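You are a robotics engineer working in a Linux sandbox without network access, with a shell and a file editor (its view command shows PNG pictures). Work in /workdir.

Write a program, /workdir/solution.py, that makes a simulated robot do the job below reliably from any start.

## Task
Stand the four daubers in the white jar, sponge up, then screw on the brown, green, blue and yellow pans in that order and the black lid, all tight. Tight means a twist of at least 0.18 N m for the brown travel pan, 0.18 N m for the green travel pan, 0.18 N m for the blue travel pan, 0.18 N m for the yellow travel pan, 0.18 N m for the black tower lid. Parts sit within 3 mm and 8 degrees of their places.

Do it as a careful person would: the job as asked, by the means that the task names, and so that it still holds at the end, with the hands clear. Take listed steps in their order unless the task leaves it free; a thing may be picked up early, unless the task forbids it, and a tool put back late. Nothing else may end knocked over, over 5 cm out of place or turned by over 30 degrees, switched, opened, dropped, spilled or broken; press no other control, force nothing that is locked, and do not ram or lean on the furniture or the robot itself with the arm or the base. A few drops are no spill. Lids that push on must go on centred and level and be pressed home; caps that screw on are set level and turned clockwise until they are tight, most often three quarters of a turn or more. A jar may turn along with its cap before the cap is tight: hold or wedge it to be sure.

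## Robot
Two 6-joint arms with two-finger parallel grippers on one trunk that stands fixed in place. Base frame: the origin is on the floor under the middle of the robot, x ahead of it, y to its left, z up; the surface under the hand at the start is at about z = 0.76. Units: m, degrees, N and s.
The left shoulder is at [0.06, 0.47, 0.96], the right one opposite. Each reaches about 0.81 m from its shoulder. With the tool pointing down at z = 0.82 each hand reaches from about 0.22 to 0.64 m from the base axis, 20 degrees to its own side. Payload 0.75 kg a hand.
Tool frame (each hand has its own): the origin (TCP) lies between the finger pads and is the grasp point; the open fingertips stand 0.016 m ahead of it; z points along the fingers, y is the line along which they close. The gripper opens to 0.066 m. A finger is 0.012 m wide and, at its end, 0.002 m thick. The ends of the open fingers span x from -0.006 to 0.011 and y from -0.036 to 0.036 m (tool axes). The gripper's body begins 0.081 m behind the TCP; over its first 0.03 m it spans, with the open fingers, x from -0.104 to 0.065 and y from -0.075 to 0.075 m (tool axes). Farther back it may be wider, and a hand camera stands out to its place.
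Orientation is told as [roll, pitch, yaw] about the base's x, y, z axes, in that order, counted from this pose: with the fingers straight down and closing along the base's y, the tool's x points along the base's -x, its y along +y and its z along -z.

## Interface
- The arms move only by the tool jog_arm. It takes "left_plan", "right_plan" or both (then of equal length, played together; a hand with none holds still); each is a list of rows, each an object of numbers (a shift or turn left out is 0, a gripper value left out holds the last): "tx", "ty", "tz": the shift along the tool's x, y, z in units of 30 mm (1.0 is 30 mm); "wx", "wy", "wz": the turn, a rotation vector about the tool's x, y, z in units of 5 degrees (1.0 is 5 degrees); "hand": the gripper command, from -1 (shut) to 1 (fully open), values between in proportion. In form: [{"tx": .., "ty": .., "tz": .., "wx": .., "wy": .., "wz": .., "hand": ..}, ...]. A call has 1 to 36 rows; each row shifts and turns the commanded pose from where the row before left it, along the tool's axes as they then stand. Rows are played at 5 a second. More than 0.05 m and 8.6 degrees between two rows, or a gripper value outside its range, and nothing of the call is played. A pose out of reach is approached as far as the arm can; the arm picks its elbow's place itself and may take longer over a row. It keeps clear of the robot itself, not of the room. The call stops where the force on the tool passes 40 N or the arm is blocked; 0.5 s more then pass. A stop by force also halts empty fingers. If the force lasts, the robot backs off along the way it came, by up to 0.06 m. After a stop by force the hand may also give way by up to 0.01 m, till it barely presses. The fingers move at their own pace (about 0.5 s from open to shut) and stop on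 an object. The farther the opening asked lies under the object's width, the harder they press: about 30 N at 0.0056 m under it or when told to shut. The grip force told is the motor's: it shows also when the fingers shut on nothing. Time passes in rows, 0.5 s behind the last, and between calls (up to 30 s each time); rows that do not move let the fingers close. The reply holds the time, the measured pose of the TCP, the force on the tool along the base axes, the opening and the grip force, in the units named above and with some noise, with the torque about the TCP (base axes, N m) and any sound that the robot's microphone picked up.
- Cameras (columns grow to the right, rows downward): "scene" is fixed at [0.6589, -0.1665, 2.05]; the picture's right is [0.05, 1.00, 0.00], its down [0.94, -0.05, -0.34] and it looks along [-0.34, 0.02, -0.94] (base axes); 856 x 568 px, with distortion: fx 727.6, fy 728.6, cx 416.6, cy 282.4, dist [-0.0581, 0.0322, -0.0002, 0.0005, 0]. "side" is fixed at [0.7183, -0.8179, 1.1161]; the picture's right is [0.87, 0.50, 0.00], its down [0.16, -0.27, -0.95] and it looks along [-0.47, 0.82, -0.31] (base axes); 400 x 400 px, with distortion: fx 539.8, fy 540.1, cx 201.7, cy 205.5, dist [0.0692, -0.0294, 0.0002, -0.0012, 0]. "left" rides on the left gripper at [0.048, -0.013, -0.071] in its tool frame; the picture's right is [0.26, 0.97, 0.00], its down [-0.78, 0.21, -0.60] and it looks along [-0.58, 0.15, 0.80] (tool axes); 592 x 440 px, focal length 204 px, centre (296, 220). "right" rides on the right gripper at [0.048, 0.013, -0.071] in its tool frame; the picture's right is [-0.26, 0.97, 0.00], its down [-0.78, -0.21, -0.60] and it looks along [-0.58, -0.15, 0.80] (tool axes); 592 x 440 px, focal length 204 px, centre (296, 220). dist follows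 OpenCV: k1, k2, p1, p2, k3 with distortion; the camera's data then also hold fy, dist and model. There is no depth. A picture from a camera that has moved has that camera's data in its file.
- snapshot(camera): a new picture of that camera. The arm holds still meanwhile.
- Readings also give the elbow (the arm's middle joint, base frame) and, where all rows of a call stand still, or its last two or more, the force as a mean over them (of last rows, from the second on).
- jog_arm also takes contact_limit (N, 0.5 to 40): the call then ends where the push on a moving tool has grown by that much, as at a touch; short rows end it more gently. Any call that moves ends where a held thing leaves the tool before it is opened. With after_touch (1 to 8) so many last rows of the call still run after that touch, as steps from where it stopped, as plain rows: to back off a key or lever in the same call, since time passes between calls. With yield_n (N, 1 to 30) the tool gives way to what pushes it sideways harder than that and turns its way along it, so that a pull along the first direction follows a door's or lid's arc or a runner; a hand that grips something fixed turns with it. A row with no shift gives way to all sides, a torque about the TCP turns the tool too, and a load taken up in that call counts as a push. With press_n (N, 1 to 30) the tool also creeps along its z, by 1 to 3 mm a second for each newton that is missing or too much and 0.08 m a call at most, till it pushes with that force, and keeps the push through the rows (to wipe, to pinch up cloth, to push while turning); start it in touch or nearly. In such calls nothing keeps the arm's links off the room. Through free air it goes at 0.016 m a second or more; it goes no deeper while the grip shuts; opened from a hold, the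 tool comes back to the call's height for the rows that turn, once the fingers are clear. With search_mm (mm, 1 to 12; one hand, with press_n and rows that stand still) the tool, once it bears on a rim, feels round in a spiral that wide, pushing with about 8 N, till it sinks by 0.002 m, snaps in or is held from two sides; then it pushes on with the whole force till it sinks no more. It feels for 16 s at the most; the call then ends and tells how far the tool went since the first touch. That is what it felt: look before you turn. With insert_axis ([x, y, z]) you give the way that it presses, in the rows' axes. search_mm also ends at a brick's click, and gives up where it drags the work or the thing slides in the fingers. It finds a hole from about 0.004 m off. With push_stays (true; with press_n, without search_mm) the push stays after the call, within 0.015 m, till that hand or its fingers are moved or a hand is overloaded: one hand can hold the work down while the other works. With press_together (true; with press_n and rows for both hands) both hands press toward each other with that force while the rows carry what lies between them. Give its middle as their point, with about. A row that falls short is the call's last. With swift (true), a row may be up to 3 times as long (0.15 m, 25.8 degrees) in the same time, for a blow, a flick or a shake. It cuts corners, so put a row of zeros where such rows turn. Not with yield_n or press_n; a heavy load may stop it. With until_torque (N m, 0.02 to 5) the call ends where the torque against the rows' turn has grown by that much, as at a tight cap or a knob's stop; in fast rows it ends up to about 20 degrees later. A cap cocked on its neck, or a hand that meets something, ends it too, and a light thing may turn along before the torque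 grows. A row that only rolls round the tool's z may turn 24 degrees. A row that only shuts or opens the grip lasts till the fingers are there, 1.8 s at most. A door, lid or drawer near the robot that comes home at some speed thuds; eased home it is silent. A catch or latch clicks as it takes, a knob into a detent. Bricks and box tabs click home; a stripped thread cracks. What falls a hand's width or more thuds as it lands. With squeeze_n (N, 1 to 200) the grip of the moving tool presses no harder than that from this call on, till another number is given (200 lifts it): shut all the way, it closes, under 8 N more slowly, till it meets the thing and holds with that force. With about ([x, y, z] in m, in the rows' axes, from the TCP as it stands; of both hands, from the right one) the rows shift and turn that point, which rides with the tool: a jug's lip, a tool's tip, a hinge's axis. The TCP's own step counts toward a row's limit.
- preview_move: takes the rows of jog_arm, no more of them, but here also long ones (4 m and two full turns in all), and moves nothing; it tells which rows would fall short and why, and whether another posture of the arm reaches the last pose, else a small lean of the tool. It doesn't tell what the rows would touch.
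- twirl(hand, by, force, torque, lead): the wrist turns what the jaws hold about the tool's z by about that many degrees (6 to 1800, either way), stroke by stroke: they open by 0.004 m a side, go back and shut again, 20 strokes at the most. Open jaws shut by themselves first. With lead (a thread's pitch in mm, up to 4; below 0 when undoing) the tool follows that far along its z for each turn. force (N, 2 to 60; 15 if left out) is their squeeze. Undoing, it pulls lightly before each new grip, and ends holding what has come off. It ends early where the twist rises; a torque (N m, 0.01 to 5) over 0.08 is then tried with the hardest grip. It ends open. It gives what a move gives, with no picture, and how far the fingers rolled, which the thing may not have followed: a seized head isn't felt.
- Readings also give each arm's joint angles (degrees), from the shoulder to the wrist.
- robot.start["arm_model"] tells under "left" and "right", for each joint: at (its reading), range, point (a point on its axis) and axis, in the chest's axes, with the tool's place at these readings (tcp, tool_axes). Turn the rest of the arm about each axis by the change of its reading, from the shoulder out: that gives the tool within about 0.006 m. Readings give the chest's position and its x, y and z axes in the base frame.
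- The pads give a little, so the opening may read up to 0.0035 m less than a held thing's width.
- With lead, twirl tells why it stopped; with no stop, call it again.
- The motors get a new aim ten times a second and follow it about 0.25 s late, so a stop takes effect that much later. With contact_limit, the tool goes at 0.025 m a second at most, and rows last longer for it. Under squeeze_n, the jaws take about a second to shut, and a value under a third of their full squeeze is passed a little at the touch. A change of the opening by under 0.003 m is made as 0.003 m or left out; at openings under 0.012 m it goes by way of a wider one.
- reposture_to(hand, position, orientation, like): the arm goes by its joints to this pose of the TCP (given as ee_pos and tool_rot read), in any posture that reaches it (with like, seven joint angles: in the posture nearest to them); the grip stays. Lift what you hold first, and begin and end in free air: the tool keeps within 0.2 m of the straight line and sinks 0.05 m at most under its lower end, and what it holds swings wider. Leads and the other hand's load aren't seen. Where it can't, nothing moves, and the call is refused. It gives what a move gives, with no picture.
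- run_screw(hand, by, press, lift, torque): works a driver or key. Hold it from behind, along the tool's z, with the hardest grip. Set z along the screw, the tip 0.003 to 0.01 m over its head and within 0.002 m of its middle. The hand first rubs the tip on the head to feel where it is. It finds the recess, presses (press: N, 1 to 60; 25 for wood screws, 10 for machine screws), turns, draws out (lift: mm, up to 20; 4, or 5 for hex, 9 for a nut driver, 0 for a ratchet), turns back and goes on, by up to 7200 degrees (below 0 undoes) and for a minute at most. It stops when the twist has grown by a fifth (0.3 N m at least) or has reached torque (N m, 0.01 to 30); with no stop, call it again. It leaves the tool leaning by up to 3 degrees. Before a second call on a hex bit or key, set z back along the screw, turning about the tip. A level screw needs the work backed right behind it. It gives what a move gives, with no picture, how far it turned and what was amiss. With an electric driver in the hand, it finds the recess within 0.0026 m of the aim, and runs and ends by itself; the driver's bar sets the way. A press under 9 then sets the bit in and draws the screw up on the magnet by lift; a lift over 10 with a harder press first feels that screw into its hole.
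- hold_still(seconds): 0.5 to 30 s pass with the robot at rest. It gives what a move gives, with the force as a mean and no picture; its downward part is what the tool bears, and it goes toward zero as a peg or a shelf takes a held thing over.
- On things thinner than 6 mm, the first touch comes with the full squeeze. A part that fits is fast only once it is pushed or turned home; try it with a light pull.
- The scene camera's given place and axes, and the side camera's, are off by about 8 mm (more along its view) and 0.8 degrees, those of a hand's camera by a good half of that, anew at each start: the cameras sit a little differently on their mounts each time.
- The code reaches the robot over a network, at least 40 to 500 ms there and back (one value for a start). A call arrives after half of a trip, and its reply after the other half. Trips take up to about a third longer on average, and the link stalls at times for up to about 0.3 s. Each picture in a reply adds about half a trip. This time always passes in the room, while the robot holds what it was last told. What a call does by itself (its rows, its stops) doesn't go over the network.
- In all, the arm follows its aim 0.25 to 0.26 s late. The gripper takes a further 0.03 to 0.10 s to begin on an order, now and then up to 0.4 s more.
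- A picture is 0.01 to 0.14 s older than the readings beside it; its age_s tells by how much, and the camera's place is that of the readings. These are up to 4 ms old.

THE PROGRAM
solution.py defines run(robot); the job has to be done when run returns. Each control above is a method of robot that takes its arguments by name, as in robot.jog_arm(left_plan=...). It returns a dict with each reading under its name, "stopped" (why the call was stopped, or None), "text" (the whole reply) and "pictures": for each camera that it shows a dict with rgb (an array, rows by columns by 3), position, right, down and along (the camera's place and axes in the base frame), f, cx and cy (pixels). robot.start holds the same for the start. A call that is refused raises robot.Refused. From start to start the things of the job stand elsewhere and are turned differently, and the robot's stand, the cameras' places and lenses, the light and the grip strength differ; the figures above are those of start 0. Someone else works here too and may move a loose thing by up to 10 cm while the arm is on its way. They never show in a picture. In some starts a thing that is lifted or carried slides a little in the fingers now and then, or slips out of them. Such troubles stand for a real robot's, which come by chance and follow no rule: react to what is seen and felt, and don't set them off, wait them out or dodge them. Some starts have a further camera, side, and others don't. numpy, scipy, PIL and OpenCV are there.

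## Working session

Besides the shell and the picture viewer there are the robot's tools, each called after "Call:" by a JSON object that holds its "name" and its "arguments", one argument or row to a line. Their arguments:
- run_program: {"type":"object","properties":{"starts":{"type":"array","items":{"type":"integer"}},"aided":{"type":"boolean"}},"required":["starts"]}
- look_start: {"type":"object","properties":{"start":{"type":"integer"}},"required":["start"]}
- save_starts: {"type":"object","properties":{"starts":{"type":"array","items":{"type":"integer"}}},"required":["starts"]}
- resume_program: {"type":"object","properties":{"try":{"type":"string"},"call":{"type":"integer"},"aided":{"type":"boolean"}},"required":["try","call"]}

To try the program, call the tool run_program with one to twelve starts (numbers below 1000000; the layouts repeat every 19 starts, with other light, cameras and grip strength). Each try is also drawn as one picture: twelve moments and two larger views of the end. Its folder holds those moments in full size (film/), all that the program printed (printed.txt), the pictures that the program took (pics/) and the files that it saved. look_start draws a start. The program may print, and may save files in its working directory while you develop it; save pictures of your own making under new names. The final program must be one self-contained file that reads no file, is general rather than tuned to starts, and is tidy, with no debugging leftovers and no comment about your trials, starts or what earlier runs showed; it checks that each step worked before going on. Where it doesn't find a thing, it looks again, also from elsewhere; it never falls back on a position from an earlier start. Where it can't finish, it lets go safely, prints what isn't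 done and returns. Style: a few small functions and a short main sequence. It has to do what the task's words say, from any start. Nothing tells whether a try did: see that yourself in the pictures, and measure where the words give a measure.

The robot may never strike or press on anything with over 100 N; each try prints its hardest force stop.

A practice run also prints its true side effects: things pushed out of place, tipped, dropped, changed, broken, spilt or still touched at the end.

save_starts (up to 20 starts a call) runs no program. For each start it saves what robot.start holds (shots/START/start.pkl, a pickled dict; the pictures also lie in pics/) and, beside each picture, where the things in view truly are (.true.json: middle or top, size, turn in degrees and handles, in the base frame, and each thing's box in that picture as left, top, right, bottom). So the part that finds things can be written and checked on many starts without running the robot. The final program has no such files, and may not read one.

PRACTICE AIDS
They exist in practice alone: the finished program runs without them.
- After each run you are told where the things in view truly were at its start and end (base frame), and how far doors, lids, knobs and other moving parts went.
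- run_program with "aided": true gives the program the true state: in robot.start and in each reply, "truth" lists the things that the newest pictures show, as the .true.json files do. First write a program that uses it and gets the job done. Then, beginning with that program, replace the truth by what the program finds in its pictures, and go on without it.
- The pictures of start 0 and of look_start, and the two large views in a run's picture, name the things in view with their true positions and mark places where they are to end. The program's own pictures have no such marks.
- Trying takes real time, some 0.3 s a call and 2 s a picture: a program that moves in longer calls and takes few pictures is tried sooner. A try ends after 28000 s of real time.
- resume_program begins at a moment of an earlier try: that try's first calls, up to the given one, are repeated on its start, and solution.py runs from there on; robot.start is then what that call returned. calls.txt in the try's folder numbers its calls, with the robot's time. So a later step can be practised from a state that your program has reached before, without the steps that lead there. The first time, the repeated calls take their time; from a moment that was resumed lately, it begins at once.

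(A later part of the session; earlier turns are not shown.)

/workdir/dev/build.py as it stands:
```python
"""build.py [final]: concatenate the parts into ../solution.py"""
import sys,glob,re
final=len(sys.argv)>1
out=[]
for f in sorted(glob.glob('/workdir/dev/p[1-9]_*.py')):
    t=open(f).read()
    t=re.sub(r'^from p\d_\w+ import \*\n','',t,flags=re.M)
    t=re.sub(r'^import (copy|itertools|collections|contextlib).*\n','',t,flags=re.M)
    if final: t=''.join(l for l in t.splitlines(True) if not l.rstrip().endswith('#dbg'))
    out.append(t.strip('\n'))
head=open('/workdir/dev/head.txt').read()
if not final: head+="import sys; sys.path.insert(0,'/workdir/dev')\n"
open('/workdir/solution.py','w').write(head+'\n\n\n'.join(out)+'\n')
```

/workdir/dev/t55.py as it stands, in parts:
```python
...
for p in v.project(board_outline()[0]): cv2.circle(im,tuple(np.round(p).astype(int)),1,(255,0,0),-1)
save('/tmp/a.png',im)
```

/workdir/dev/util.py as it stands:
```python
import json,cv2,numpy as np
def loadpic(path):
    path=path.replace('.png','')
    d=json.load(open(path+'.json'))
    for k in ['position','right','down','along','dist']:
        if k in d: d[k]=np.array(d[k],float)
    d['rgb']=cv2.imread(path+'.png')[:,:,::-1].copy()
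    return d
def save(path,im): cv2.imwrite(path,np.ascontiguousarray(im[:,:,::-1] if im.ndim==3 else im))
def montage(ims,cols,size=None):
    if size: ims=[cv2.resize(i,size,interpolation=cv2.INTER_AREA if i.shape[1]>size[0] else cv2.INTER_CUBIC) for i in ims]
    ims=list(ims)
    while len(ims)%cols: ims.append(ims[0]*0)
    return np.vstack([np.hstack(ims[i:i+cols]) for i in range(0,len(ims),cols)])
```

Call:
{"name": "run_program", "arguments": {
  "starts": [200,201,202,203,204,205,206,207,208,209],
  "aided": false
}}

```text
start 200: the program ran to its end; ended at 1469 s after 774 calls; force stops 0; side effects: none; picture: runs/044_start200/film.png
truly, at the start (base frame, m): white dauber jar middle [0.457, -0.041, 0.783], turned -2.0 degrees; dauber middle [0.479, 0.129, 0.78], turned 143.0 degrees; dauber middle [0.477, -0.19, 0.78], turned 145.0 degrees; dauber middle [0.378, -0.093, 0.78], turned -12.0 degrees; dauber middle [0.298, -0.161, 0.78], turned -133.0 degrees; brown travel pan middle [0.464, -0.276, 0.775], turned 68.0 degrees; green travel pan middle [0.293, 0.088, 0.775], turned -156.0 degrees; blue travel pan middle [0.298, -0.255, 0.775], turned 101.0 degrees; yellow travel pan middle [0.472, 0.074, 0.775], turned 88.0 degrees; black tower lid middle [0.375, -0.161, 0.773], turned 102.0 degrees; grey project board middle [0.375, -0.043, 0.763], turned -89.0 degrees; fine red paintbrush middle [0.624, -0.091, 0.768], turned -33.0 degrees
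truly, at the end (base frame, m): white dauber jar middle [0.314, -0.054, 0.783], turned -65.0 degrees; dauber middle [0.3, -0.051, 0.784], turned 88.0 degrees; dauber middle [0.308, -0.067, 0.784], turned 77.0 degrees; dauber middle [0.328, -0.058, 0.784], turned -80.0 degrees; dauber middle [0.319, -0.042, 0.784], turned -163.0 degrees; brown travel pan middle [0.314, -0.054, 0.805], turned -6.0 degrees; green travel pan middle [0.314, -0.054, 0.819], turned 15.0 degrees; blue travel pan middle [0.314, -0.054, 0.833], turned -51.0 degrees; yellow travel pan middle [0.314, -0.054, 0.847], turned 46.0 degrees; black tower lid middle [0.314, -0.054, 0.858], turned -14.0 degrees
Trouble: the dauber is not where it was
Trouble: the brown has slipped in the fingers
Tight: brown, turned with 0.63 N m against 0.52 N m in the holding hand.
Tight: green, turned with 0.74 N m against 0.52 N m in the holding hand.
Tight: blue, turned with 0.52 N m against 0.38 N m in the holding hand.
Tight: yellow, turned with 0.52 N m against 0.44 N m in the holding hand.
Tight: lid, turned with 0.50 N m against 0.40 N m in the holding hand.
The daubers are in the jar, and the pans and the lid are on and tight.

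start 201: the program ran to its end; ended at 1405 s after 774 calls; force stops 0; side effects: none; picture: runs/044_start201/film.png
truly, at the start (base frame, m): white dauber jar middle [0.355, -0.037, 0.783], turned 180.0 degrees; dauber middle [0.452, 0.06, 0.78], turned 15.0 degrees; dauber middle [0.357, 0.168, 0.78], turned 53.0 degrees; dauber middle [0.412, -0.038, 0.78], turned -149.0 degrees; dauber middle [0.533, -0.186, 0.78], turned -134.0 degrees; brown travel pan middle [0.362, -0.301, 0.773], turned 64.0 degrees; green travel pan middle [0.492, -0.031, 0.775], turned -146.0 degrees; blue travel pan middle [0.522, -0.267, 0.775], turned -41.0 degrees; yellow travel pan middle [0.465, 0.118, 0.775], turned 162.0 degrees; black tower lid middle [0.375, -0.2, 0.773], turned 129.0 degrees; grey project board middle [0.444, -0.027, 0.763], turned -95.0 degrees; fine red paintbrush middle [0.674, -0.041, 0.768], turned -33.0 degrees
truly, at the end (base frame, m): white dauber jar middle [0.361, -0.095, 0.783], turned -158.0 degrees; dauber middle [0.375, -0.1, 0.784], turned 12.0 degrees; dauber middle [0.348, -0.088, 0.784], turned -2.0 degrees; dauber middle [0.367, -0.082, 0.784], turned -163.0 degrees; dauber middle [0.355, -0.108, 0.784], turned -169.0 degrees; brown travel pan middle [0.361, -0.095, 0.805], turned -112.0 degrees; green travel pan middle [0.361, -0.095, 0.819], turned 27.0 degrees; blue travel pan middle [0.361, -0.095, 0.833], turned 161.0 degrees; yellow travel pan middle [0.361, -0.095, 0.847], turned 19.0 degrees; black tower lid middle [0.361, -0.095, 0.858], turned 11.0 degrees
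Tight: brown, turned with 0.55 N m against 0.59 N m in the holding hand.
Tight: green, turned with 0.61 N m against 0.46 N m in the holding hand.
Tight: blue, turned with 0.57 N m against 0.48 N m in the holding hand.
Tight: yellow, turned with 0.58 N m against 0.45 N m in the holding hand.
Tight: lid, turned with 0.51 N m against 0.34 N m in the holding hand.
The daubers are in the jar, and the pans and the lid are on and tight.

start 202: the program ran to its end; ended at 1265 s after 714 calls; force stops 0; side effects: none; picture: runs/044_start202/film.png
truly, at the start (base frame, m): white dauber jar middle [0.471, 0.096, 0.782], turned 58.0 degrees; dauber middle [0.348, 0.094, 0.78], turned -47.0 degrees; dauber middle [0.285, -0.199, 0.78], turned 2.0 degrees; dauber middle [0.453, -0.279, 0.78], turned 166.0 degrees; dauber middle [0.326, -0.141, 0.78], turned -111.0 degrees; brown travel pan middle [0.464, -0.18, 0.775], turned 47.0 degrees; green travel pan middle [0.33, 0.168, 0.775], turned 14.0 degrees; blue travel pan middle [0.263, -0.315, 0.774], turned 127.0 degrees; yellow travel pan middle [0.288, 0.032, 0.775], turned -70.0 degrees; black tower lid middle [0.456, 0.009, 0.773], turned -180.0 degrees; grey project board middle [0.355, -0.05, 0.763], turned -90.0 degrees; fine red paintbrush middle [0.574, -0.041, 0.768], turned -33.0 degrees; empty cellophane sleeve middle [0.642, 0.299, 0.76], its own corners [[0.569, 0.324, 0.76], [0.589, 0.242, 0.761], [0.715, 0.274, 0.762], [0.695, 0.356, 0.762]], 100% lying open
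truly, at the end (base frame, m): white dauber jar middle [0.31, -0.061, 0.783], turned -87.0 degrees; dauber middle [0.299, -0.052, 0.784], turned 171.0 degrees; dauber middle [0.32, -0.052, 0.784], turned -41.0 degrees; dauber middle [0.3, -0.072, 0.784], turned 71.0 degrees; dauber middle [0.319, -0.072, 0.784], turned -144.0 degrees; brown travel pan middle [0.31, -0.061, 0.805], turned -176.0 degrees; green travel pan middle [0.31, -0.061, 0.819], turned 149.0 degrees; blue travel pan middle [0.31, -0.061, 0.833], turned -71.0 degrees; yellow travel pan middle [0.31, -0.061, 0.847], turned 131.0 degrees; black tower lid middle [0.31, -0.061, 0.858], turned -177.0 degrees; blue card offcut middle [0.565, 0.47, 0.76], turned 14.0 degrees; navy card middle [0.59, -0.47, 0.76], turned -4.0 degrees
Tight: brown, turned with 0.56 N m against 0.41 N m in the holding hand.
Tight: green, turned with 0.66 N m against 0.50 N m in the holding hand.
Tight: blue, turned with 0.52 N m against 0.37 N m in the holding hand.
Tight: yellow, turned with 0.64 N m against 0.51 N m in the holding hand.
Tight: lid, turned with 0.79 N m against 0.64 N m in the holding hand.
The daubers are in the jar, and the pans and the lid are on and tight.

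start 203: the program ran to its end; ended at 1416 s after 757 calls; force stops 0; side effects: none; picture: runs/044_start203/film.png
truly, at the start (base frame, m): white dauber jar middle [0.405, 0.1, 0.783], turned -118.0 degrees; dauber middle [0.504, -0.03, 0.78], turned -95.0 degrees; dauber middle [0.451, -0.175, 0.78], turned -73.0 degrees; dauber middle [0.342, -0.372, 0.78], turned 81.0 degrees; dauber middle [0.532, -0.222, 0.78], turned 66.0 degrees; brown travel pan middle [0.391, -0.135, 0.775], turned -111.0 degrees; green travel pan middle [0.498, 0.115, 0.775], turned -149.0 degrees; blue travel pan middle [0.552, -0.341, 0.775], turned -118.0 degrees; yellow travel pan middle [0.4, -0.02, 0.775], turned -154.0 degrees; black tower lid middle [0.537, -0.094, 0.773], turned 74.0 degrees; grey project board middle [0.439, -0.126, 0.763], turned -90.0 degrees; fine red paintbrush middle [0.674, -0.141, 0.768], turned -33.0 degrees; blue card offcut middle [0.665, 0.37, 0.76], turned 14.0 degrees; empty cellophane sleeve middle [0.742, 0.199, 0.76], its own corners [[0.669, 0.224, 0.76], [0.689, 0.142, 0.761], [0.815, 0.173, 0.762], [0.795, 0.256, 0.762]], 100% lying open
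truly, at the end (base frame, m): white dauber jar middle [0.363, -0.064, 0.783], turned -178.0 degrees; dauber middle [0.353, -0.073, 0.784], turned -151.0 degrees; dauber middle [0.376, -0.073, 0.784], turned -103.0 degrees; dauber middle [0.351, -0.055, 0.784], turned 95.0 degrees; dauber middle [0.372, -0.054, 0.784], turned -30.0 degrees; brown travel pan middle [0.363, -0.064, 0.805], turned 70.0 degrees; green travel pan middle [0.363, -0.064, 0.819], turned 88.0 degrees; blue travel pan middle [0.363, -0.064, 0.833], turned -36.0 degrees; yellow travel pan middle [0.363, -0.064, 0.847], turned 72.0 degrees; black tower lid middle [0.363, -0.064, 0.858], turned -58.0 degrees
Tight: brown, turned with 0.57 N m against 0.37 N m in the holding hand.
Tight: green, turned with 0.84 N m against 0.66 N m in the holding hand.
Tight: blue, turned with 0.68 N m against 0.50 N m in the holding hand.
Tight: yellow, turned with 0.68 N m against 0.49 N m in the holding hand.
Tight: lid, turned with 0.61 N m against 0.49 N m in the holding hand.
The daubers are in the jar, and the pans and the lid are on and tight.

start 204: the program ran to its end; ended at 2848 s after 1298 calls; force stops 1, the hardest at 40 N; side effects: none; picture: runs/044_start204/film.png
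truly, at the start (base frame, m): white dauber jar middle [0.502, 0.044, 0.783], turned -80.0 degrees; dauber middle [0.533, 0.124, 0.774], turned -85.0 degrees; dauber middle [0.275, -0.082, 0.767], turned -89.0 degrees; dauber middle [0.275, 0.011, 0.767], turned -89.0 degrees; dauber middle [0.322, -0.047, 0.78], turned -41.0 degrees; brown travel pan middle [0.457, -0.292, 0.775], turned 151.0 degrees; green travel pan middle [0.467, 0.176, 0.775], turned 49.0 degrees; blue travel pan middle [0.342, -0.15, 0.775], turned 29.0 degrees; yellow travel pan middle [0.424, 0.03, 0.775], turned -164.0 degrees; black tower lid middle [0.507, -0.082, 0.773], turned -87.0 degrees; grey project board middle [0.405, -0.05, 0.763], turned -90.0 degrees
truly, at the end (base frame, m): white dauber jar middle [0.37, -0.082, 0.783], turned -99.0 degrees; dauber middle [0.36, -0.089, 0.784], turned -53.0 degrees; dauber middle [0.36, -0.072, 0.784], turned 38.0 degrees; dauber middle [0.379, -0.094, 0.784], turned -69.0 degrees; dauber middle [0.38, -0.073, 0.784], turned -112.0 degrees; brown travel pan middle [0.37, -0.082, 0.805], turned 46.0 degrees; green travel pan middle [0.37, -0.082, 0.819], turned -94.0 degrees; blue travel pan middle [0.37, -0.082, 0.833], turned -145.0 degrees; yellow travel pan middle [0.37, -0.082, 0.847], turned 86.0 degrees; black tower lid middle [0.37, -0.082, 0.858], turned 146.0 degrees
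Trouble: stopped in row 3 (right hand): the force on the tool passed its limit at 40 N (the readings are from after the stop); the commanded pose is now the measured one
Trouble: the dauber has slipped in the fingers
Trouble: the dauber is not where it was
Trouble: the dauber is not where it was
Trouble: the dauber is not where it was
Trouble: the dauber is not where it was
Trouble: the dauber is not where it was
Trouble: the dauber is not where it was
Tight: brown, turned with 0.51 N m against 0.43 N m in the holding hand.
Tight: green, turned with 0.67 N m against 0.52 N m in the holding hand.
Trouble: stopped in row 5 (right hand): the held thing left the tool; the commanded pose is now the measured one
Tight: blue, turned with 0.51 N m against 0.41 N m in the holding hand.
Trouble: stopped in row 6 (right hand): the held thing left the tool; the commanded pose is now the measured one
Tight: yellow, turned with 0.52 N m against 0.38 N m in the holding hand.
Tight: lid, turned with 0.70 N m against 0.58 N m in the holding hand.
The daubers are in the jar, and the pans and the lid are on and tight.

start 205: the program ran to its end; ended at 1286 s after 719 calls; force stops 0; side effects: none; picture: runs/044_start205/film.png
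truly, at the start (base frame, m): white dauber jar middle [0.432, -0.101, 0.783], turned -22.0 degrees; dauber middle [0.326, -0.273, 0.78], turned 62.0 degrees; dauber middle [0.248, 0.046, 0.78], turned 150.0 degrees; dauber middle [0.301, 0.008, 0.78], turned 15.0 degrees; dauber middle [0.373, -0.098, 0.78], turned 176.0 degrees; brown travel pan middle [0.415, -0.253, 0.775], turned -166.0 degrees; green travel pan middle [0.37, -0.001, 0.775], turned -138.0 degrees; blue travel pan middle [0.267, -0.264, 0.775], turned -93.0 degrees; yellow travel pan middle [0.457, 0.121, 0.775], turned 59.0 degrees; black tower lid middle [0.414, -0.35, 0.773], turned -69.0 degrees; grey project board middle [0.357, -0.089, 0.763], turned -88.0 degrees; fine red paintbrush middle [0.574, -0.091, 0.768], turned -33.0 degrees; landscape card middle [0.698, -0.138, 0.767], turned -136.0 degrees; glass craft mat middle [0.69, -0.083, 0.762], turned -90.0 degrees; red rubber stamp strip middle [0.677, -0.344, 0.762], turned -99.0 degrees; cloud stencil pack middle [0.672, -0.324, 0.764], turned -81.0 degrees
truly, at the end (base frame, m): white dauber jar middle [0.431, -0.099, 0.783], turned -13.0 degrees; dauber middle [0.438, -0.112, 0.784], turned 90.0 degrees; dauber middle [0.42, -0.107, 0.784], turned 160.0 degrees; dauber middle [0.423, -0.088, 0.784], turned 34.0 degrees; dauber middle [0.443, -0.091, 0.784], turned -142.0 degrees; brown travel pan middle [0.431, -0.099, 0.805], turned 86.0 degrees; green travel pan middle [0.431, -0.099, 0.819], turned -9.0 degrees; blue travel pan middle [0.431, -0.099, 0.833], turned 169.0 degrees; yellow travel pan middle [0.431, -0.099, 0.847], turned -33.0 degrees; black tower lid middle [0.431, -0.099, 0.858], turned 136.0 degrees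; blue card offcut middle [0.565, 0.42, 0.76], turned 14.0 degrees; navy card middle [0.59, -0.52, 0.76], turned -4.0 degrees
Tight: brown, turned with 0.88 N m against 0.70 N m in the holding hand.
Tight: green, turned with 0.75 N m against 0.59 N m in the holding hand.
Tight: blue, turned with 0.56 N m against 0.40 N m in the holding hand.
Tight: yellow, turned with 0.74 N m against 0.61 N m in the holding hand.
Tight: lid, turned with 0.57 N m against 0.41 N m in the holding hand.
The daubers are in the jar, and the pans and the lid are on and tight.

start 206: the program ran to its end; ended at 1219 s after 688 calls; force stops 0; side effects: none; picture: runs/044_start206/film.png
truly, at the start (base frame, m): white dauber jar middle [0.406, 0.104, 0.783], turned 80.0 degrees; dauber middle [0.376, -0.108, 0.78], turned 97.0 degrees; dauber middle [0.399, -0.194, 0.78], turned 124.0 degrees; dauber middle [0.469, -0.091, 0.78], turned 166.0 degrees; dauber middle [0.323, 0.166, 0.78], turned -112.0 degrees; brown travel pan middle [0.488, -0.205, 0.775], turned 19.0 degrees; green travel pan middle [0.333, 0.09, 0.775], turned 2.0 degrees; blue travel pan middle [0.305, -0.236, 0.775], turned -107.0 degrees; yellow travel pan middle [0.497, 0.164, 0.775], turned -121.0 degrees; black tower lid middle [0.343, -0.05, 0.773], turned -104.0 degrees; grey project board middle [0.388, -0.036, 0.763], turned -88.0 degrees; fine red paintbrush middle [0.624, 0.009, 0.768], turned -33.0 degrees
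truly, at the end (base frame, m): white dauber jar middle [0.314, -0.126, 0.783], turned -55.0 degrees; dauber middle [0.328, -0.13, 0.784], turned 21.0 degrees; dauber middle [0.311, -0.14, 0.784], turned 47.0 degrees; dauber middle [0.318, -0.113, 0.784], turned 26.0 degrees; dauber middle [0.299, -0.125, 0.784], turned 168.0 degrees; brown travel pan middle [0.314, -0.126, 0.805], turned 168.0 degrees; green travel pan middle [0.314, -0.126, 0.819], turned 176.0 degrees; blue travel pan middle [0.314, -0.126, 0.833], turned 99.0 degrees; yellow travel pan middle [0.314, -0.126, 0.847], turned 23.0 degrees; black tower lid middle [0.314, -0.126, 0.858], turned -107.0 degrees
Tight: brown, turned with 0.54 N m against 0.38 N m in the holding hand.
Tight: green, turned with 0.70 N m against 0.48 N m in the holding hand.
Tight: blue, turned with 0.78 N m against 0.63 N m in the holding hand.
Tight: yellow, turned with 0.58 N m against 0.46 N m in the holding hand.
Tight: lid, turned with 0.73 N m against 0.58 N m in the holding hand.
The daubers are in the jar, and the pans and the lid are on and tight.

start 207: the program ran to its end; ended at 1357 s after 761 calls; force stops 0; side effects: none; picture: runs/044_start207/film.png
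truly, at the start (base frame, m): white dauber jar middle [0.415, -0.037, 0.783], turned 85.0 degrees; dauber middle [0.249, -0.109, 0.78], turned -96.0 degrees; dauber middle [0.267, -0.065, 0.78], turned 131.0 degrees; dauber middle [0.258, 0.194, 0.78], turned -60.0 degrees; dauber middle [0.261, -0.025, 0.78], turned -120.0 degrees; brown travel pan middle [0.438, -0.14, 0.775], turned 70.0 degrees; green travel pan middle [0.315, 0.181, 0.775], turned -22.0 degrees; blue travel pan middle [0.239, -0.19, 0.775], turned -69.0 degrees; yellow travel pan middle [0.432, 0.141, 0.775], turned -150.0 degrees; black tower lid middle [0.284, -0.285, 0.771], turned -81.0 degrees; grey project board middle [0.341, -0.019, 0.763], turned -94.0 degrees; fine red paintbrush middle [0.574, -0.041, 0.768], turned -33.0 degrees; empty cellophane sleeve middle [0.642, 0.299, 0.76], its own corners [[0.569, 0.324, 0.76], [0.589, 0.242, 0.761], [0.715, 0.273, 0.762], [0.695, 0.356, 0.762]], 100% lying open; red rubber stamp strip middle [0.677, -0.294, 0.762], turned -99.0 degrees; cloud stencil pack middle [0.672, -0.274, 0.764], turned -81.0 degrees; landscape card middle [0.698, -0.088, 0.767], turned -136.0 degrees
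truly, at the end (base frame, m): white dauber jar middle [0.372, -0.058, 0.783], turned 49.0 degrees; dauber middle [0.374, -0.071, 0.784], turned -140.0 degrees; dauber middle [0.385, -0.055, 0.784], turned 38.0 degrees; dauber middle [0.359, -0.059, 0.784], turned -14.0 degrees; dauber middle [0.372, -0.044, 0.784], turned -160.0 degrees; brown travel pan middle [0.372, -0.058, 0.805], turned -112.0 degrees; green travel pan middle [0.372, -0.058, 0.819], turned -88.0 degrees; blue travel pan middle [0.372, -0.058, 0.833], turned -158.0 degrees; yellow travel pan middle [0.372, -0.058, 0.847], turned 173.0 degrees; black tower lid middle [0.372, -0.058, 0.858], turned 123.0 degrees; blue card offcut middle [0.565, 0.47, 0.76], turned 14.0 degrees; navy card middle [0.59, -0.47, 0.76], turned -4.0 degrees
Trouble: the dauber is not where it was
Tight: brown, turned with 0.64 N m against 0.51 N m in the holding hand.
Tight: green, turned with 0.68 N m against 0.54 N m in the holding hand.
Tight: blue, turned with 0.73 N m against 0.55 N m in the holding hand.
Tight: yellow, turned with 0.53 N m against 0.43 N m in the holding hand.
Tight: lid, turned with 0.54 N m against 0.38 N m in the holding hand.
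The daubers are in the jar, and the pans and the lid are on and tight.

start 208: the program ran to its end; ended at 1440 s after 727 calls; force stops 0; side effects: none; picture: runs/044_start208/film.png
truly, at the start (base frame, m): white dauber jar middle [0.376, 0.208, 0.783], turned 159.0 degrees; dauber middle [0.259, 0.142, 0.78], turned -104.0 degrees; dauber middle [0.244, -0.073, 0.78], turned -143.0 degrees; dauber middle [0.391, 0.144, 0.78], turned 2.0 degrees; dauber middle [0.257, -0.016, 0.78], turned -64.0 degrees; brown travel pan middle [0.461, -0.221, 0.773], turned -37.0 degrees; green travel pan middle [0.309, 0.129, 0.775], turned 3.0 degrees; blue travel pan middle [0.3, -0.143, 0.775], turned 91.0 degrees; yellow travel pan middle [0.449, 0.127, 0.774], turned -13.0 degrees; black tower lid middle [0.359, -0.053, 0.773], turned 135.0 degrees; grey project board middle [0.332, -0.027, 0.763], turned -89.0 degrees; fine red paintbrush middle [0.574, 0.059, 0.768], turned -33.0 degrees; empty cellophane sleeve middle [0.642, 0.399, 0.76], its own corners [[0.569, 0.424, 0.76], [0.589, 0.342, 0.761], [0.715, 0.373, 0.762], [0.695, 0.456, 0.762]], 100% lying open; red rubber stamp strip middle [0.677, -0.194, 0.762], turned -99.0 degrees; cloud stencil pack middle [0.672, -0.174, 0.764], turned -81.0 degrees; landscape card middle [0.698, 0.012, 0.767], turned -136.0 degrees
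truly, at the end (base frame, m): white dauber jar middle [0.378, -0.117, 0.783], turned 112.0 degrees; dauber middle [0.366, -0.112, 0.784], turned 55.0 degrees; dauber middle [0.392, -0.121, 0.784], turned -139.0 degrees; dauber middle [0.372, -0.129, 0.784], turned -141.0 degrees; dauber middle [0.384, -0.104, 0.784], turned -179.0 degrees; brown travel pan middle [0.378, -0.117, 0.805], turned 44.0 degrees; green travel pan middle [0.378, -0.117, 0.819], turned 134.0 degrees; blue travel pan middle [0.378, -0.117, 0.833], turned -48.0 degrees; yellow travel pan middle [0.378, -0.117, 0.847], turned -97.0 degrees; black tower lid middle [0.378, -0.117, 0.858], turned 122.0 degrees; navy card middle [0.59, -0.37, 0.76], turned -4.0 degrees; blue card offcut middle [0.565, 0.57, 0.76], turned 14.0 degrees
Tight: brown, turned with 0.56 N m against 0.39 N m in the holding hand.
Tight: green, turned with 0.65 N m against 0.55 N m in the holding hand.
Tight: blue, turned with 0.54 N m against 0.43 N m in the holding hand.
Tight: yellow, turned with 0.50 N m against 0.39 N m in the holding hand.
Tight: lid, turned with 0.62 N m against 0.52 N m in the holding hand.
The daubers are in the jar, and the pans and the lid are on and tight.

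start 209: the program ran to its end; ended at 1782 s after 916 calls; force stops 0; side effects: none; picture: runs/044_start209/film.png
truly, at the start (base frame, m): white dauber jar middle [0.312, -0.082, 0.783], turned -116.0 degrees; dauber middle [0.27, -0.209, 0.78], turned -97.0 degrees; dauber middle [0.473, 0.045, 0.774], turned -143.0 degrees; dauber middle [0.367, -0.216, 0.78], turned -169.0 degrees; dauber middle [0.307, 0.074, 0.78], turned -167.0 degrees; brown travel pan middle [0.419, -0.317, 0.775], turned -124.0 degrees; green travel pan middle [0.435, -0.154, 0.775], turned -65.0 degrees; blue travel pan middle [0.267, -0.309, 0.775], turned -112.0 degrees; yellow travel pan middle [0.273, 0.015, 0.775], turned 79.0 degrees; black tower lid middle [0.337, -0.422, 0.773], turned -137.0 degrees; grey project board middle [0.353, -0.159, 0.763], turned -89.0 degrees; fine red paintbrush middle [0.574, -0.141, 0.768], turned -33.0 degrees; landscape card middle [0.698, -0.188, 0.767], turned -136.0 degrees; glass craft mat middle [0.69, -0.133, 0.762], turned -90.0 degrees
truly, at the end (base frame, m): white dauber jar middle [0.209, -0.193, 0.787], turned -7.0 degrees; dauber middle [0.207, -0.191, 0.772], turned -7.0 degrees; dauber middle [0.213, -0.191, 0.798], turned -6.0 degrees; dauber middle [0.194, -0.189, 0.789], turned 173.0 degrees; dauber middle [0.222, -0.193, 0.779], turned -6.0 degrees; brown travel pan middle [0.211, -0.171, 0.787], turned 173.0 degrees; green travel pan middle [0.213, -0.157, 0.787], turned -5.0 degrees; blue travel pan middle [0.215, -0.143, 0.787], turned -4.0 degrees; yellow travel pan middle [0.308, -0.083, 0.775], turned -46.0 degrees; black tower lid middle [0.337, -0.422, 0.772], turned -137.0 degrees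; grey project board middle [0.353, -0.159, 0.763], turned -89.0 degrees; blue card offcut middle [0.565, 0.37, 0.76], turned 14.0 degrees
Tight: brown, turned with 0.55 N m against 0.40 N m in the holding hand.
Tight: green, turned with 0.55 N m against 0.50 N m in the holding hand.
Tight: blue, turned with 0.51 N m against 0.42 N m in the holding hand.
Trouble: the yellow has slipped in the fingers
Trouble: the jar was not found
Trouble: the jar was not found
Trouble: the jar was not found
Trouble: the jar was not found
Trouble: the jar was not found
Trouble: the jar was not found
Trouble: the jar was not found
Trouble: the jar was not found
Trouble: the jar was not found
Trouble: the jar was not found
Trouble: the jar was not found
Trouble: the jar was not found
Trouble: the jar was not found
Trouble: the jar was not found
Trouble: the jar was not found
Not done: 0 daubers are not in the jar; not on and tight: yellow, lid.
```

```bash
cd /workdir; cp solution.py dev/solution_044.py; cd runs/044_start209; ls; ls pics | grep png | wc -l; ls pics | grep png | sed -n 60,110p | tr '\n' ' '; grep -n snapshot calls.txt | sed -n 75,105p | tr '\n' ';'; ls film
```

```text
calls.txt
film
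film.png
pics
printed.txt
solution.py
199
400_right.png 404_right.png 407_right.png 412_right.png 416_right.png 419_left.png 425_right.png 428_left.png 447_right.png 467_right.png 477_right.png 482_scene.png 486_right.png 497_right.png 502_right.png 507_right.png 512_right.png 516_right.png 520_left.png 525_right.png 528_left.png 551_right.png 561_right.png 566_scene.png 570_right.png 584_right.png 587_right.png 590_right.png 596_right.png 601_right.png 604_left.png 608_right.png 611_left.png 629_right.png 633_right.png 659_scene.png 662_right.png 665_right.png 668_right.png 671_right.png 675_left.png 678_left.png 680_scene.png 683_right.png 686_right.png 689_right.png 692_right.png 696_left.png 699_left.png 701_scene.png 704_right.png 473:473 949.4 s snapshot;476:476 953.8 s snapshot;498:498 988.3 s snapshot;507:507 1010.0 s snapshot;512:512 1026.4 s snapshot;516:516 1035.7 s snapshot;530:530 1061.3 s snapshot;533:533 1069.8 s snapshot;536:536 1074.0 s snapshot;541:541 1082.9 s snapshot;546:546 1095.8 s snapshot;549:549 1105.1 s snapshot;553:553 1114.5 s snapshot;556:556 1119.0 s snapshot;573:573 1146.0 s snapshot;577:577 1153.1 s snapshot;602:602 1216.2 s snapshot;605:605 1221.2 s snapshot;608:608 1225.8 s snapshot;611:611 1230.7 s snapshot;614:614 1235.3 s snapshot;618:618 1244.6 s snapshot;621:621 1249.2 s snapshot;623:623 1254.2 s snapshot;626:626 1258.5 s snapshot;629:629 1263.4 s snapshot;632:632 1268.4 s snapshot;635:635 1273.2 s snapshot;639:639 1282.5 s snapshot;642:642 1287.1 s snapshot;644:644 1292.1 s snapshot;00_0s.png
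01_65s.png
02_144s.png
03_280s.png
04_521s.png
05_679s.png
06_1008s.png
07_1254s.png
08_1443s.png
09_1557s.png
10_1669s.png
11_1782s.png
```

View /workdir/runs/044_start209/film.png

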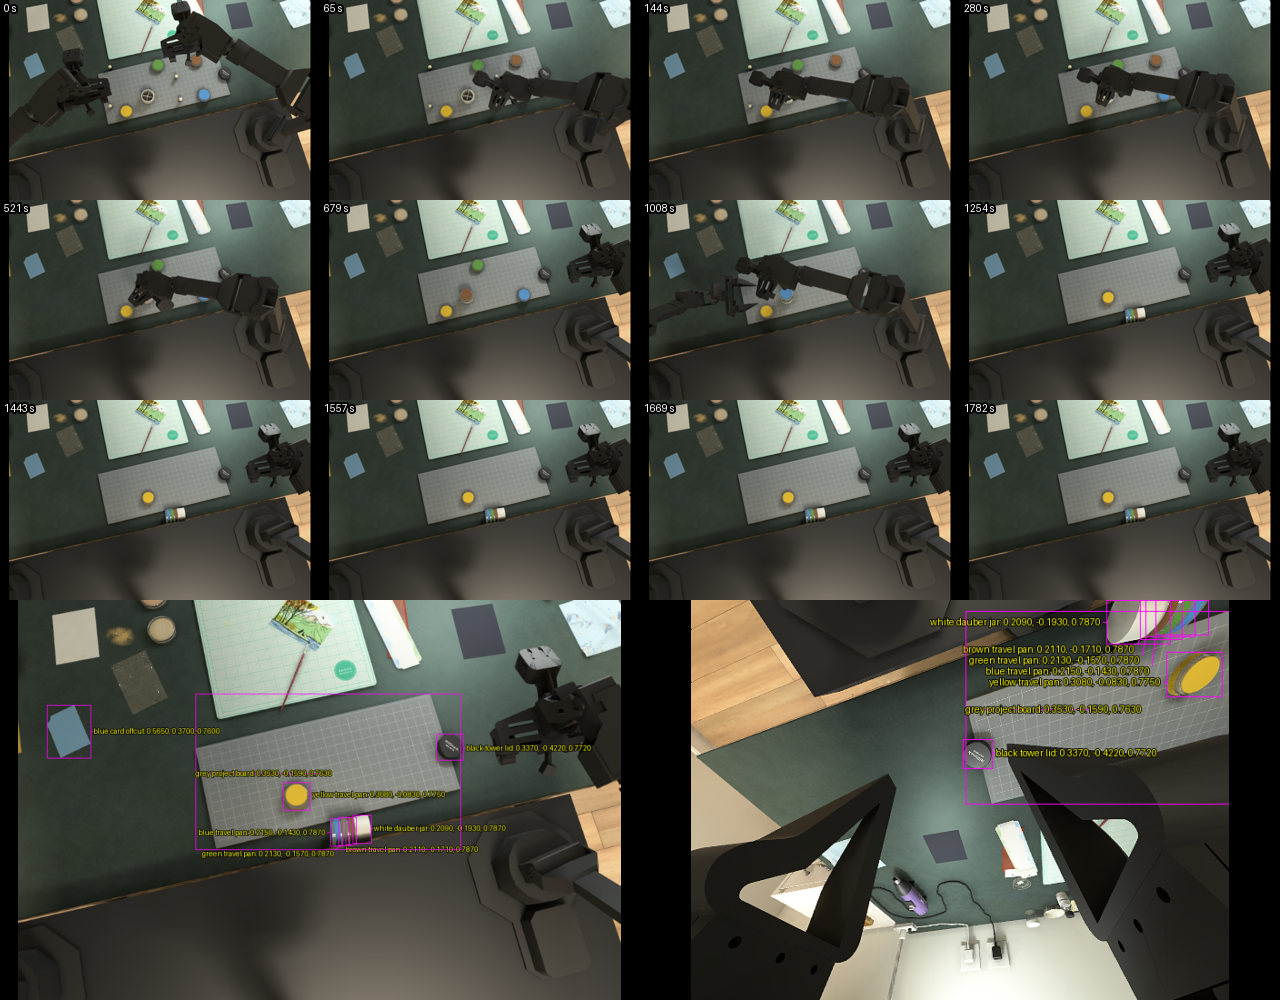

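```bash
cd /workdir/runs/044_start209; sed -n 516,603p calls.txt | awk '{printf "%s:%s:%s ", $1,$2,substr($4,1,4)}'; cd /workdir/dev; cat > t56.py <<'E'
import sys,cv2,numpy as np,glob
from util import *
run=sys.argv[1]; ims=[]
for n in sys.argv[2:]:
    f=glob.glob('/workdir/runs/%s/pics/%03d_*.png'%(run,int(n)))[0]
    im=cv2.cvtColor(cv2.imread(f),cv2.COLOR_BGR2RGB); im=cv2.resize(im,(480,356)); im=np.clip(255*(im/255.)**.8,0,255).astype('u1'); cv2.putText(im,f.split('/')[-1],(3,14),0,.5,(255,255,0)); ims.append(im)
save('/tmp/a.png',montage(ims,min(3,len(ims))))
E
python t56.py 044_start209 570 584 587 590 596 601 604 608 611 629 633 659
```

```text
516:1035.7:snap 517:1038.1:jog_ 518:1040.2:jog_ 519:1041.8:jog_ 520:1044.1:jog_ 521:1046.1:jog_ 522:1047.7:jog_ 523:1049.3:jog_ 524:1051.0:jog_ 525:1052.6:jog_ 526:1054.8:jog_ 527:1057.3:jog_ 528:1059.7:jog_ 529:1061.0:hold 530:1061.3:snap 531:1068.2:jog_ 532:1069.5:hold 533:1069.8:snap 534:1072.3:jog_ 535:1073.7:hold 536:1074.0:snap 537:1076.5:jog_ 538:1078.9:jog_ 539:1081.3:jog_ 540:1082.6:hold 541:1082.9:snap 542:1085.5:jog_ 543:1087.7:jog_ 544:1094.2:jog_ 545:1095.5:hold 546:1095.8:snap 547:1103.5:jog_ 548:1104.8:hold 549:1105.1:snap 550:1107.6:jog_ 551:1112.9:jog_ 552:1114.2:hold 553:1114.5:snap 554:1117.3:jog_ 555:1118.7:hold 556:1119.0:snap 557:1122.0:jog_ 558:1123.7:jog_ 559:1125.1:jog_ 560:1126.5:jog_ 561:1128.0:jog_ 562:1129.4:jog_ 563:1130.8:jog_ 564:1132.3:jog_ 565:1133.7:jog_ 566:1135.1:jog_ 567:1136.7:jog_ 568:1138.1:jog_ 569:1139.5:jog_ 570:1141.0:jog_ 571:1144.4:jog_ 572:1145.7:hold 573:1146.0:snap 574:1149.1:jog_ 575:1151.4:jog_ 576:1152.8:hold 577:1153.1:snap 578:1155.8:jog_ 579:1158.2:jog_ 580:1160.7:jog_ 581:1163.1:jog_ 582:1165.6:jog_ 583:1168.0:jog_ 584:1170.4:jog_ 585:1172.8:jog_ 586:1175.3:jog_ 587:1177.8:jog_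 588:1180.2:jog_ 589:1182.6:jog_ 590:1185.0:jog_ 591:1187.3:jog_ 592:1189.3:jog_ 593:1191.4:jog_ 594:1192.8:jog_ 595:1195.2:jog_ 596:1197.3:jog_ 597:1199.5:jog_ 598:1204.4:jog_ 599:1206.4:jog_ 600:1208.7:jog_ 601:1215.9:jog_ 602:1216.2:snap 603:1219.5:jog_ 
```

View /tmp/a.png

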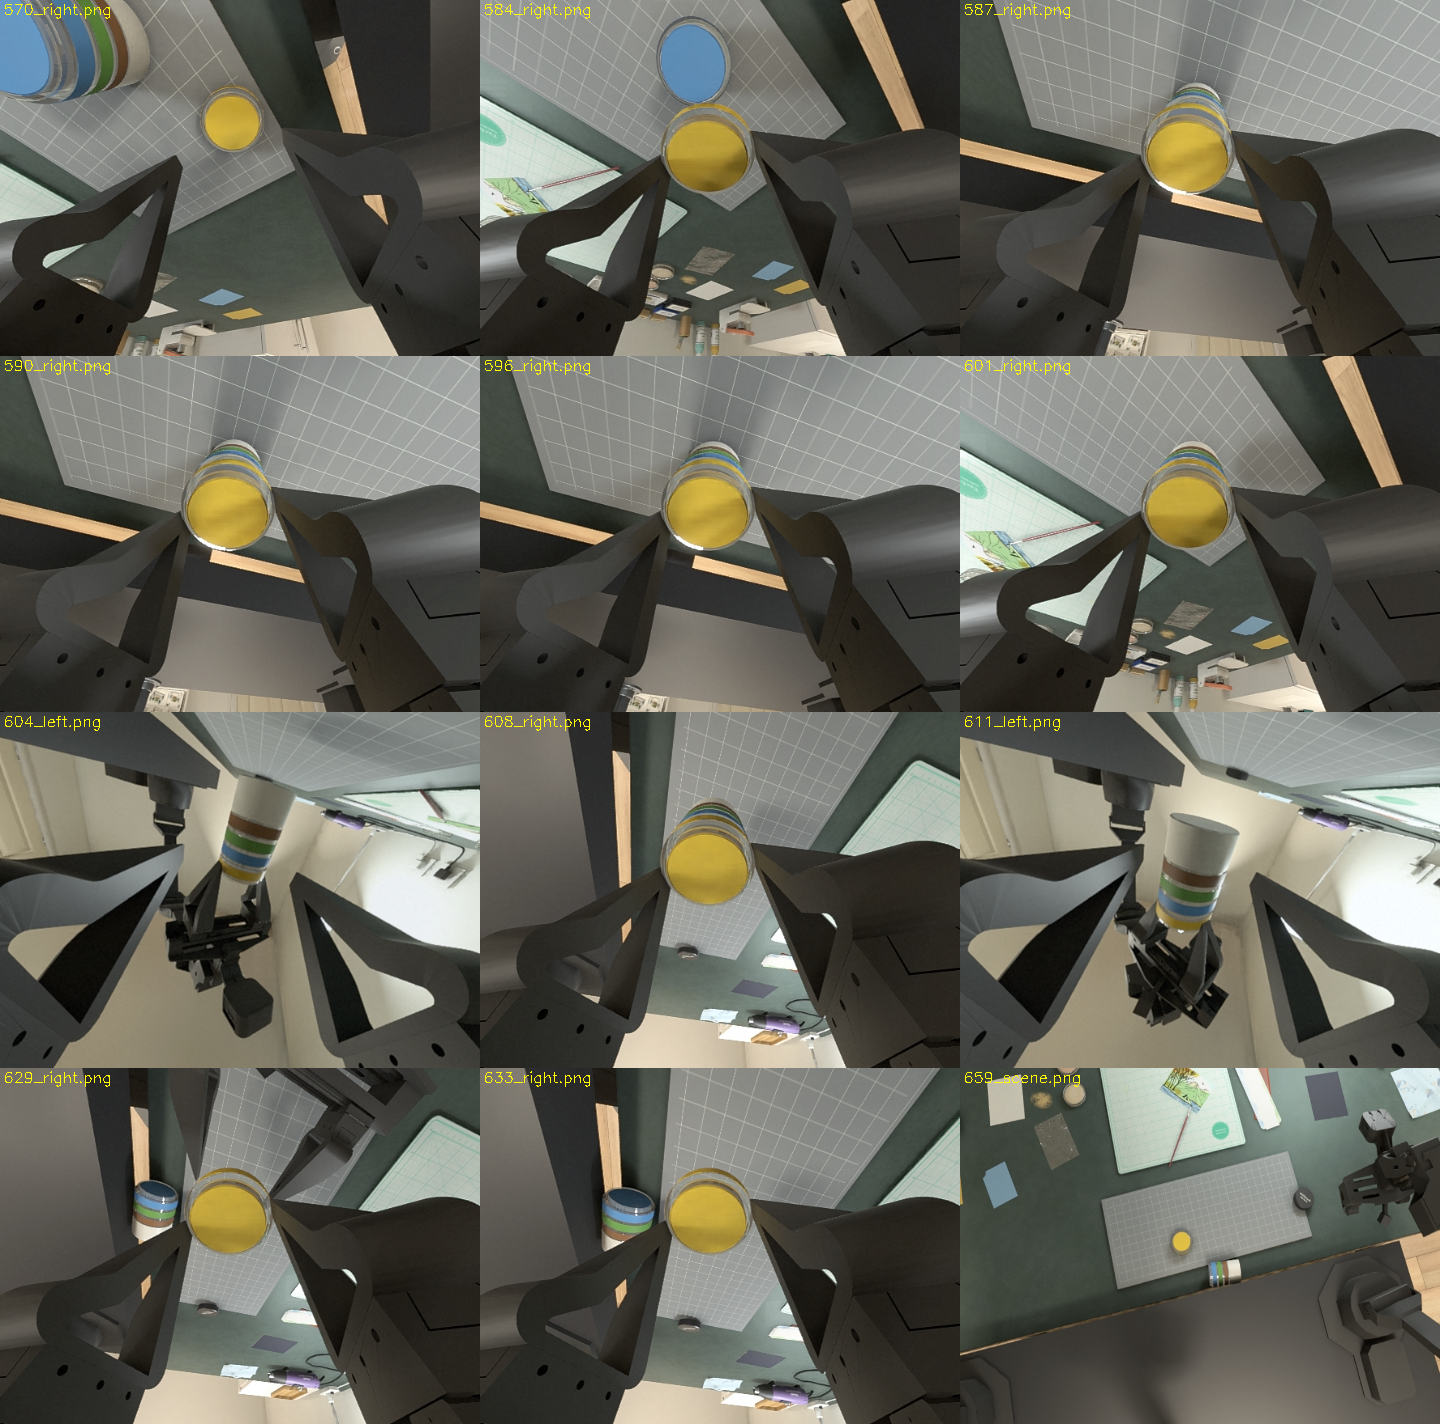

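```bash
cd /workdir/dev; python build.py; cat logrobot.py dbg.py; python t56.py 044_start209 596 601 604 608 611 629; python - <<'E'
import cv2,numpy as np
from util import *
ims=[]
for n,box in (('601_right',(200,80,400,280)),('608_right',(200,80,400,280)),('604_left',(220,50,420,250)),('611_left',(190,100,390,300))):
    im=cv2.cvtColor(cv2.imread('/workdir/runs/044_start209/pics/%s.png'%n),cv2.COLOR_BGR2RGB)[box[1]:box[3],box[0]:box[2]]
    im=cv2.resize(im,(600,600),interpolation=cv2.INTER_CUBIC); im=np.clip(255*(im/255.)**.7,0,255).astype('u1'); cv2.putText(im,n,(3,14),0,.5,(255,255,0)); ims.append(im)
save('/tmp/a.png',montage(ims,2))
E
```

```text
import pickle,numpy as np
class Log:
    def __init__(s,robot):
        s.robot=robot; s.start=robot.start; s.Refused=robot.Refused; s.n=0; s.pics=0; s.truth=robot.start.get('truth')
        s.f=open('log.pkl','wb'); s.put('start',{},robot.start)
    def put(s,name,kw,r):
        pickle.dump((name,kw,r),s.f); s.f.flush()
    def note(s,**kw): s.put('note',kw,None)
    def __getattr__(s,name):
        def call(**kw):
            r=getattr(s.robot,name)(**kw); s.n+=1; s.put(name,kw,r)
            if name=='snapshot': s.pics+=1; s.truth=r.get('truth')
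            for l in r.get('text','').split('\n'):
                if 'sound' in l or 'hear' in l: print('   SOUND',s.n,l)
            return r
        return call
def readlog(path):
    f=open(path+'/log.pkl','rb'); out=[]
    while True:
        try: out.append(pickle.load(f))
        except EOFError: return out
import numpy as np, os
np.set_printoptions(suppress=True,linewidth=220,precision=1)
_f=[]
def say(*a,end='\n'):
    if os.getcwd().endswith('/dev'): return print(*a,end=end,flush=True)
    if not _f: _f.append(open('dbg.txt','w'))
    print(*a,file=_f[0],end=end,flush=True)
def sh(p): return '%s tilt %s'%(p[:3,3]*1e3,np.degrees(p[:2,2]))
```

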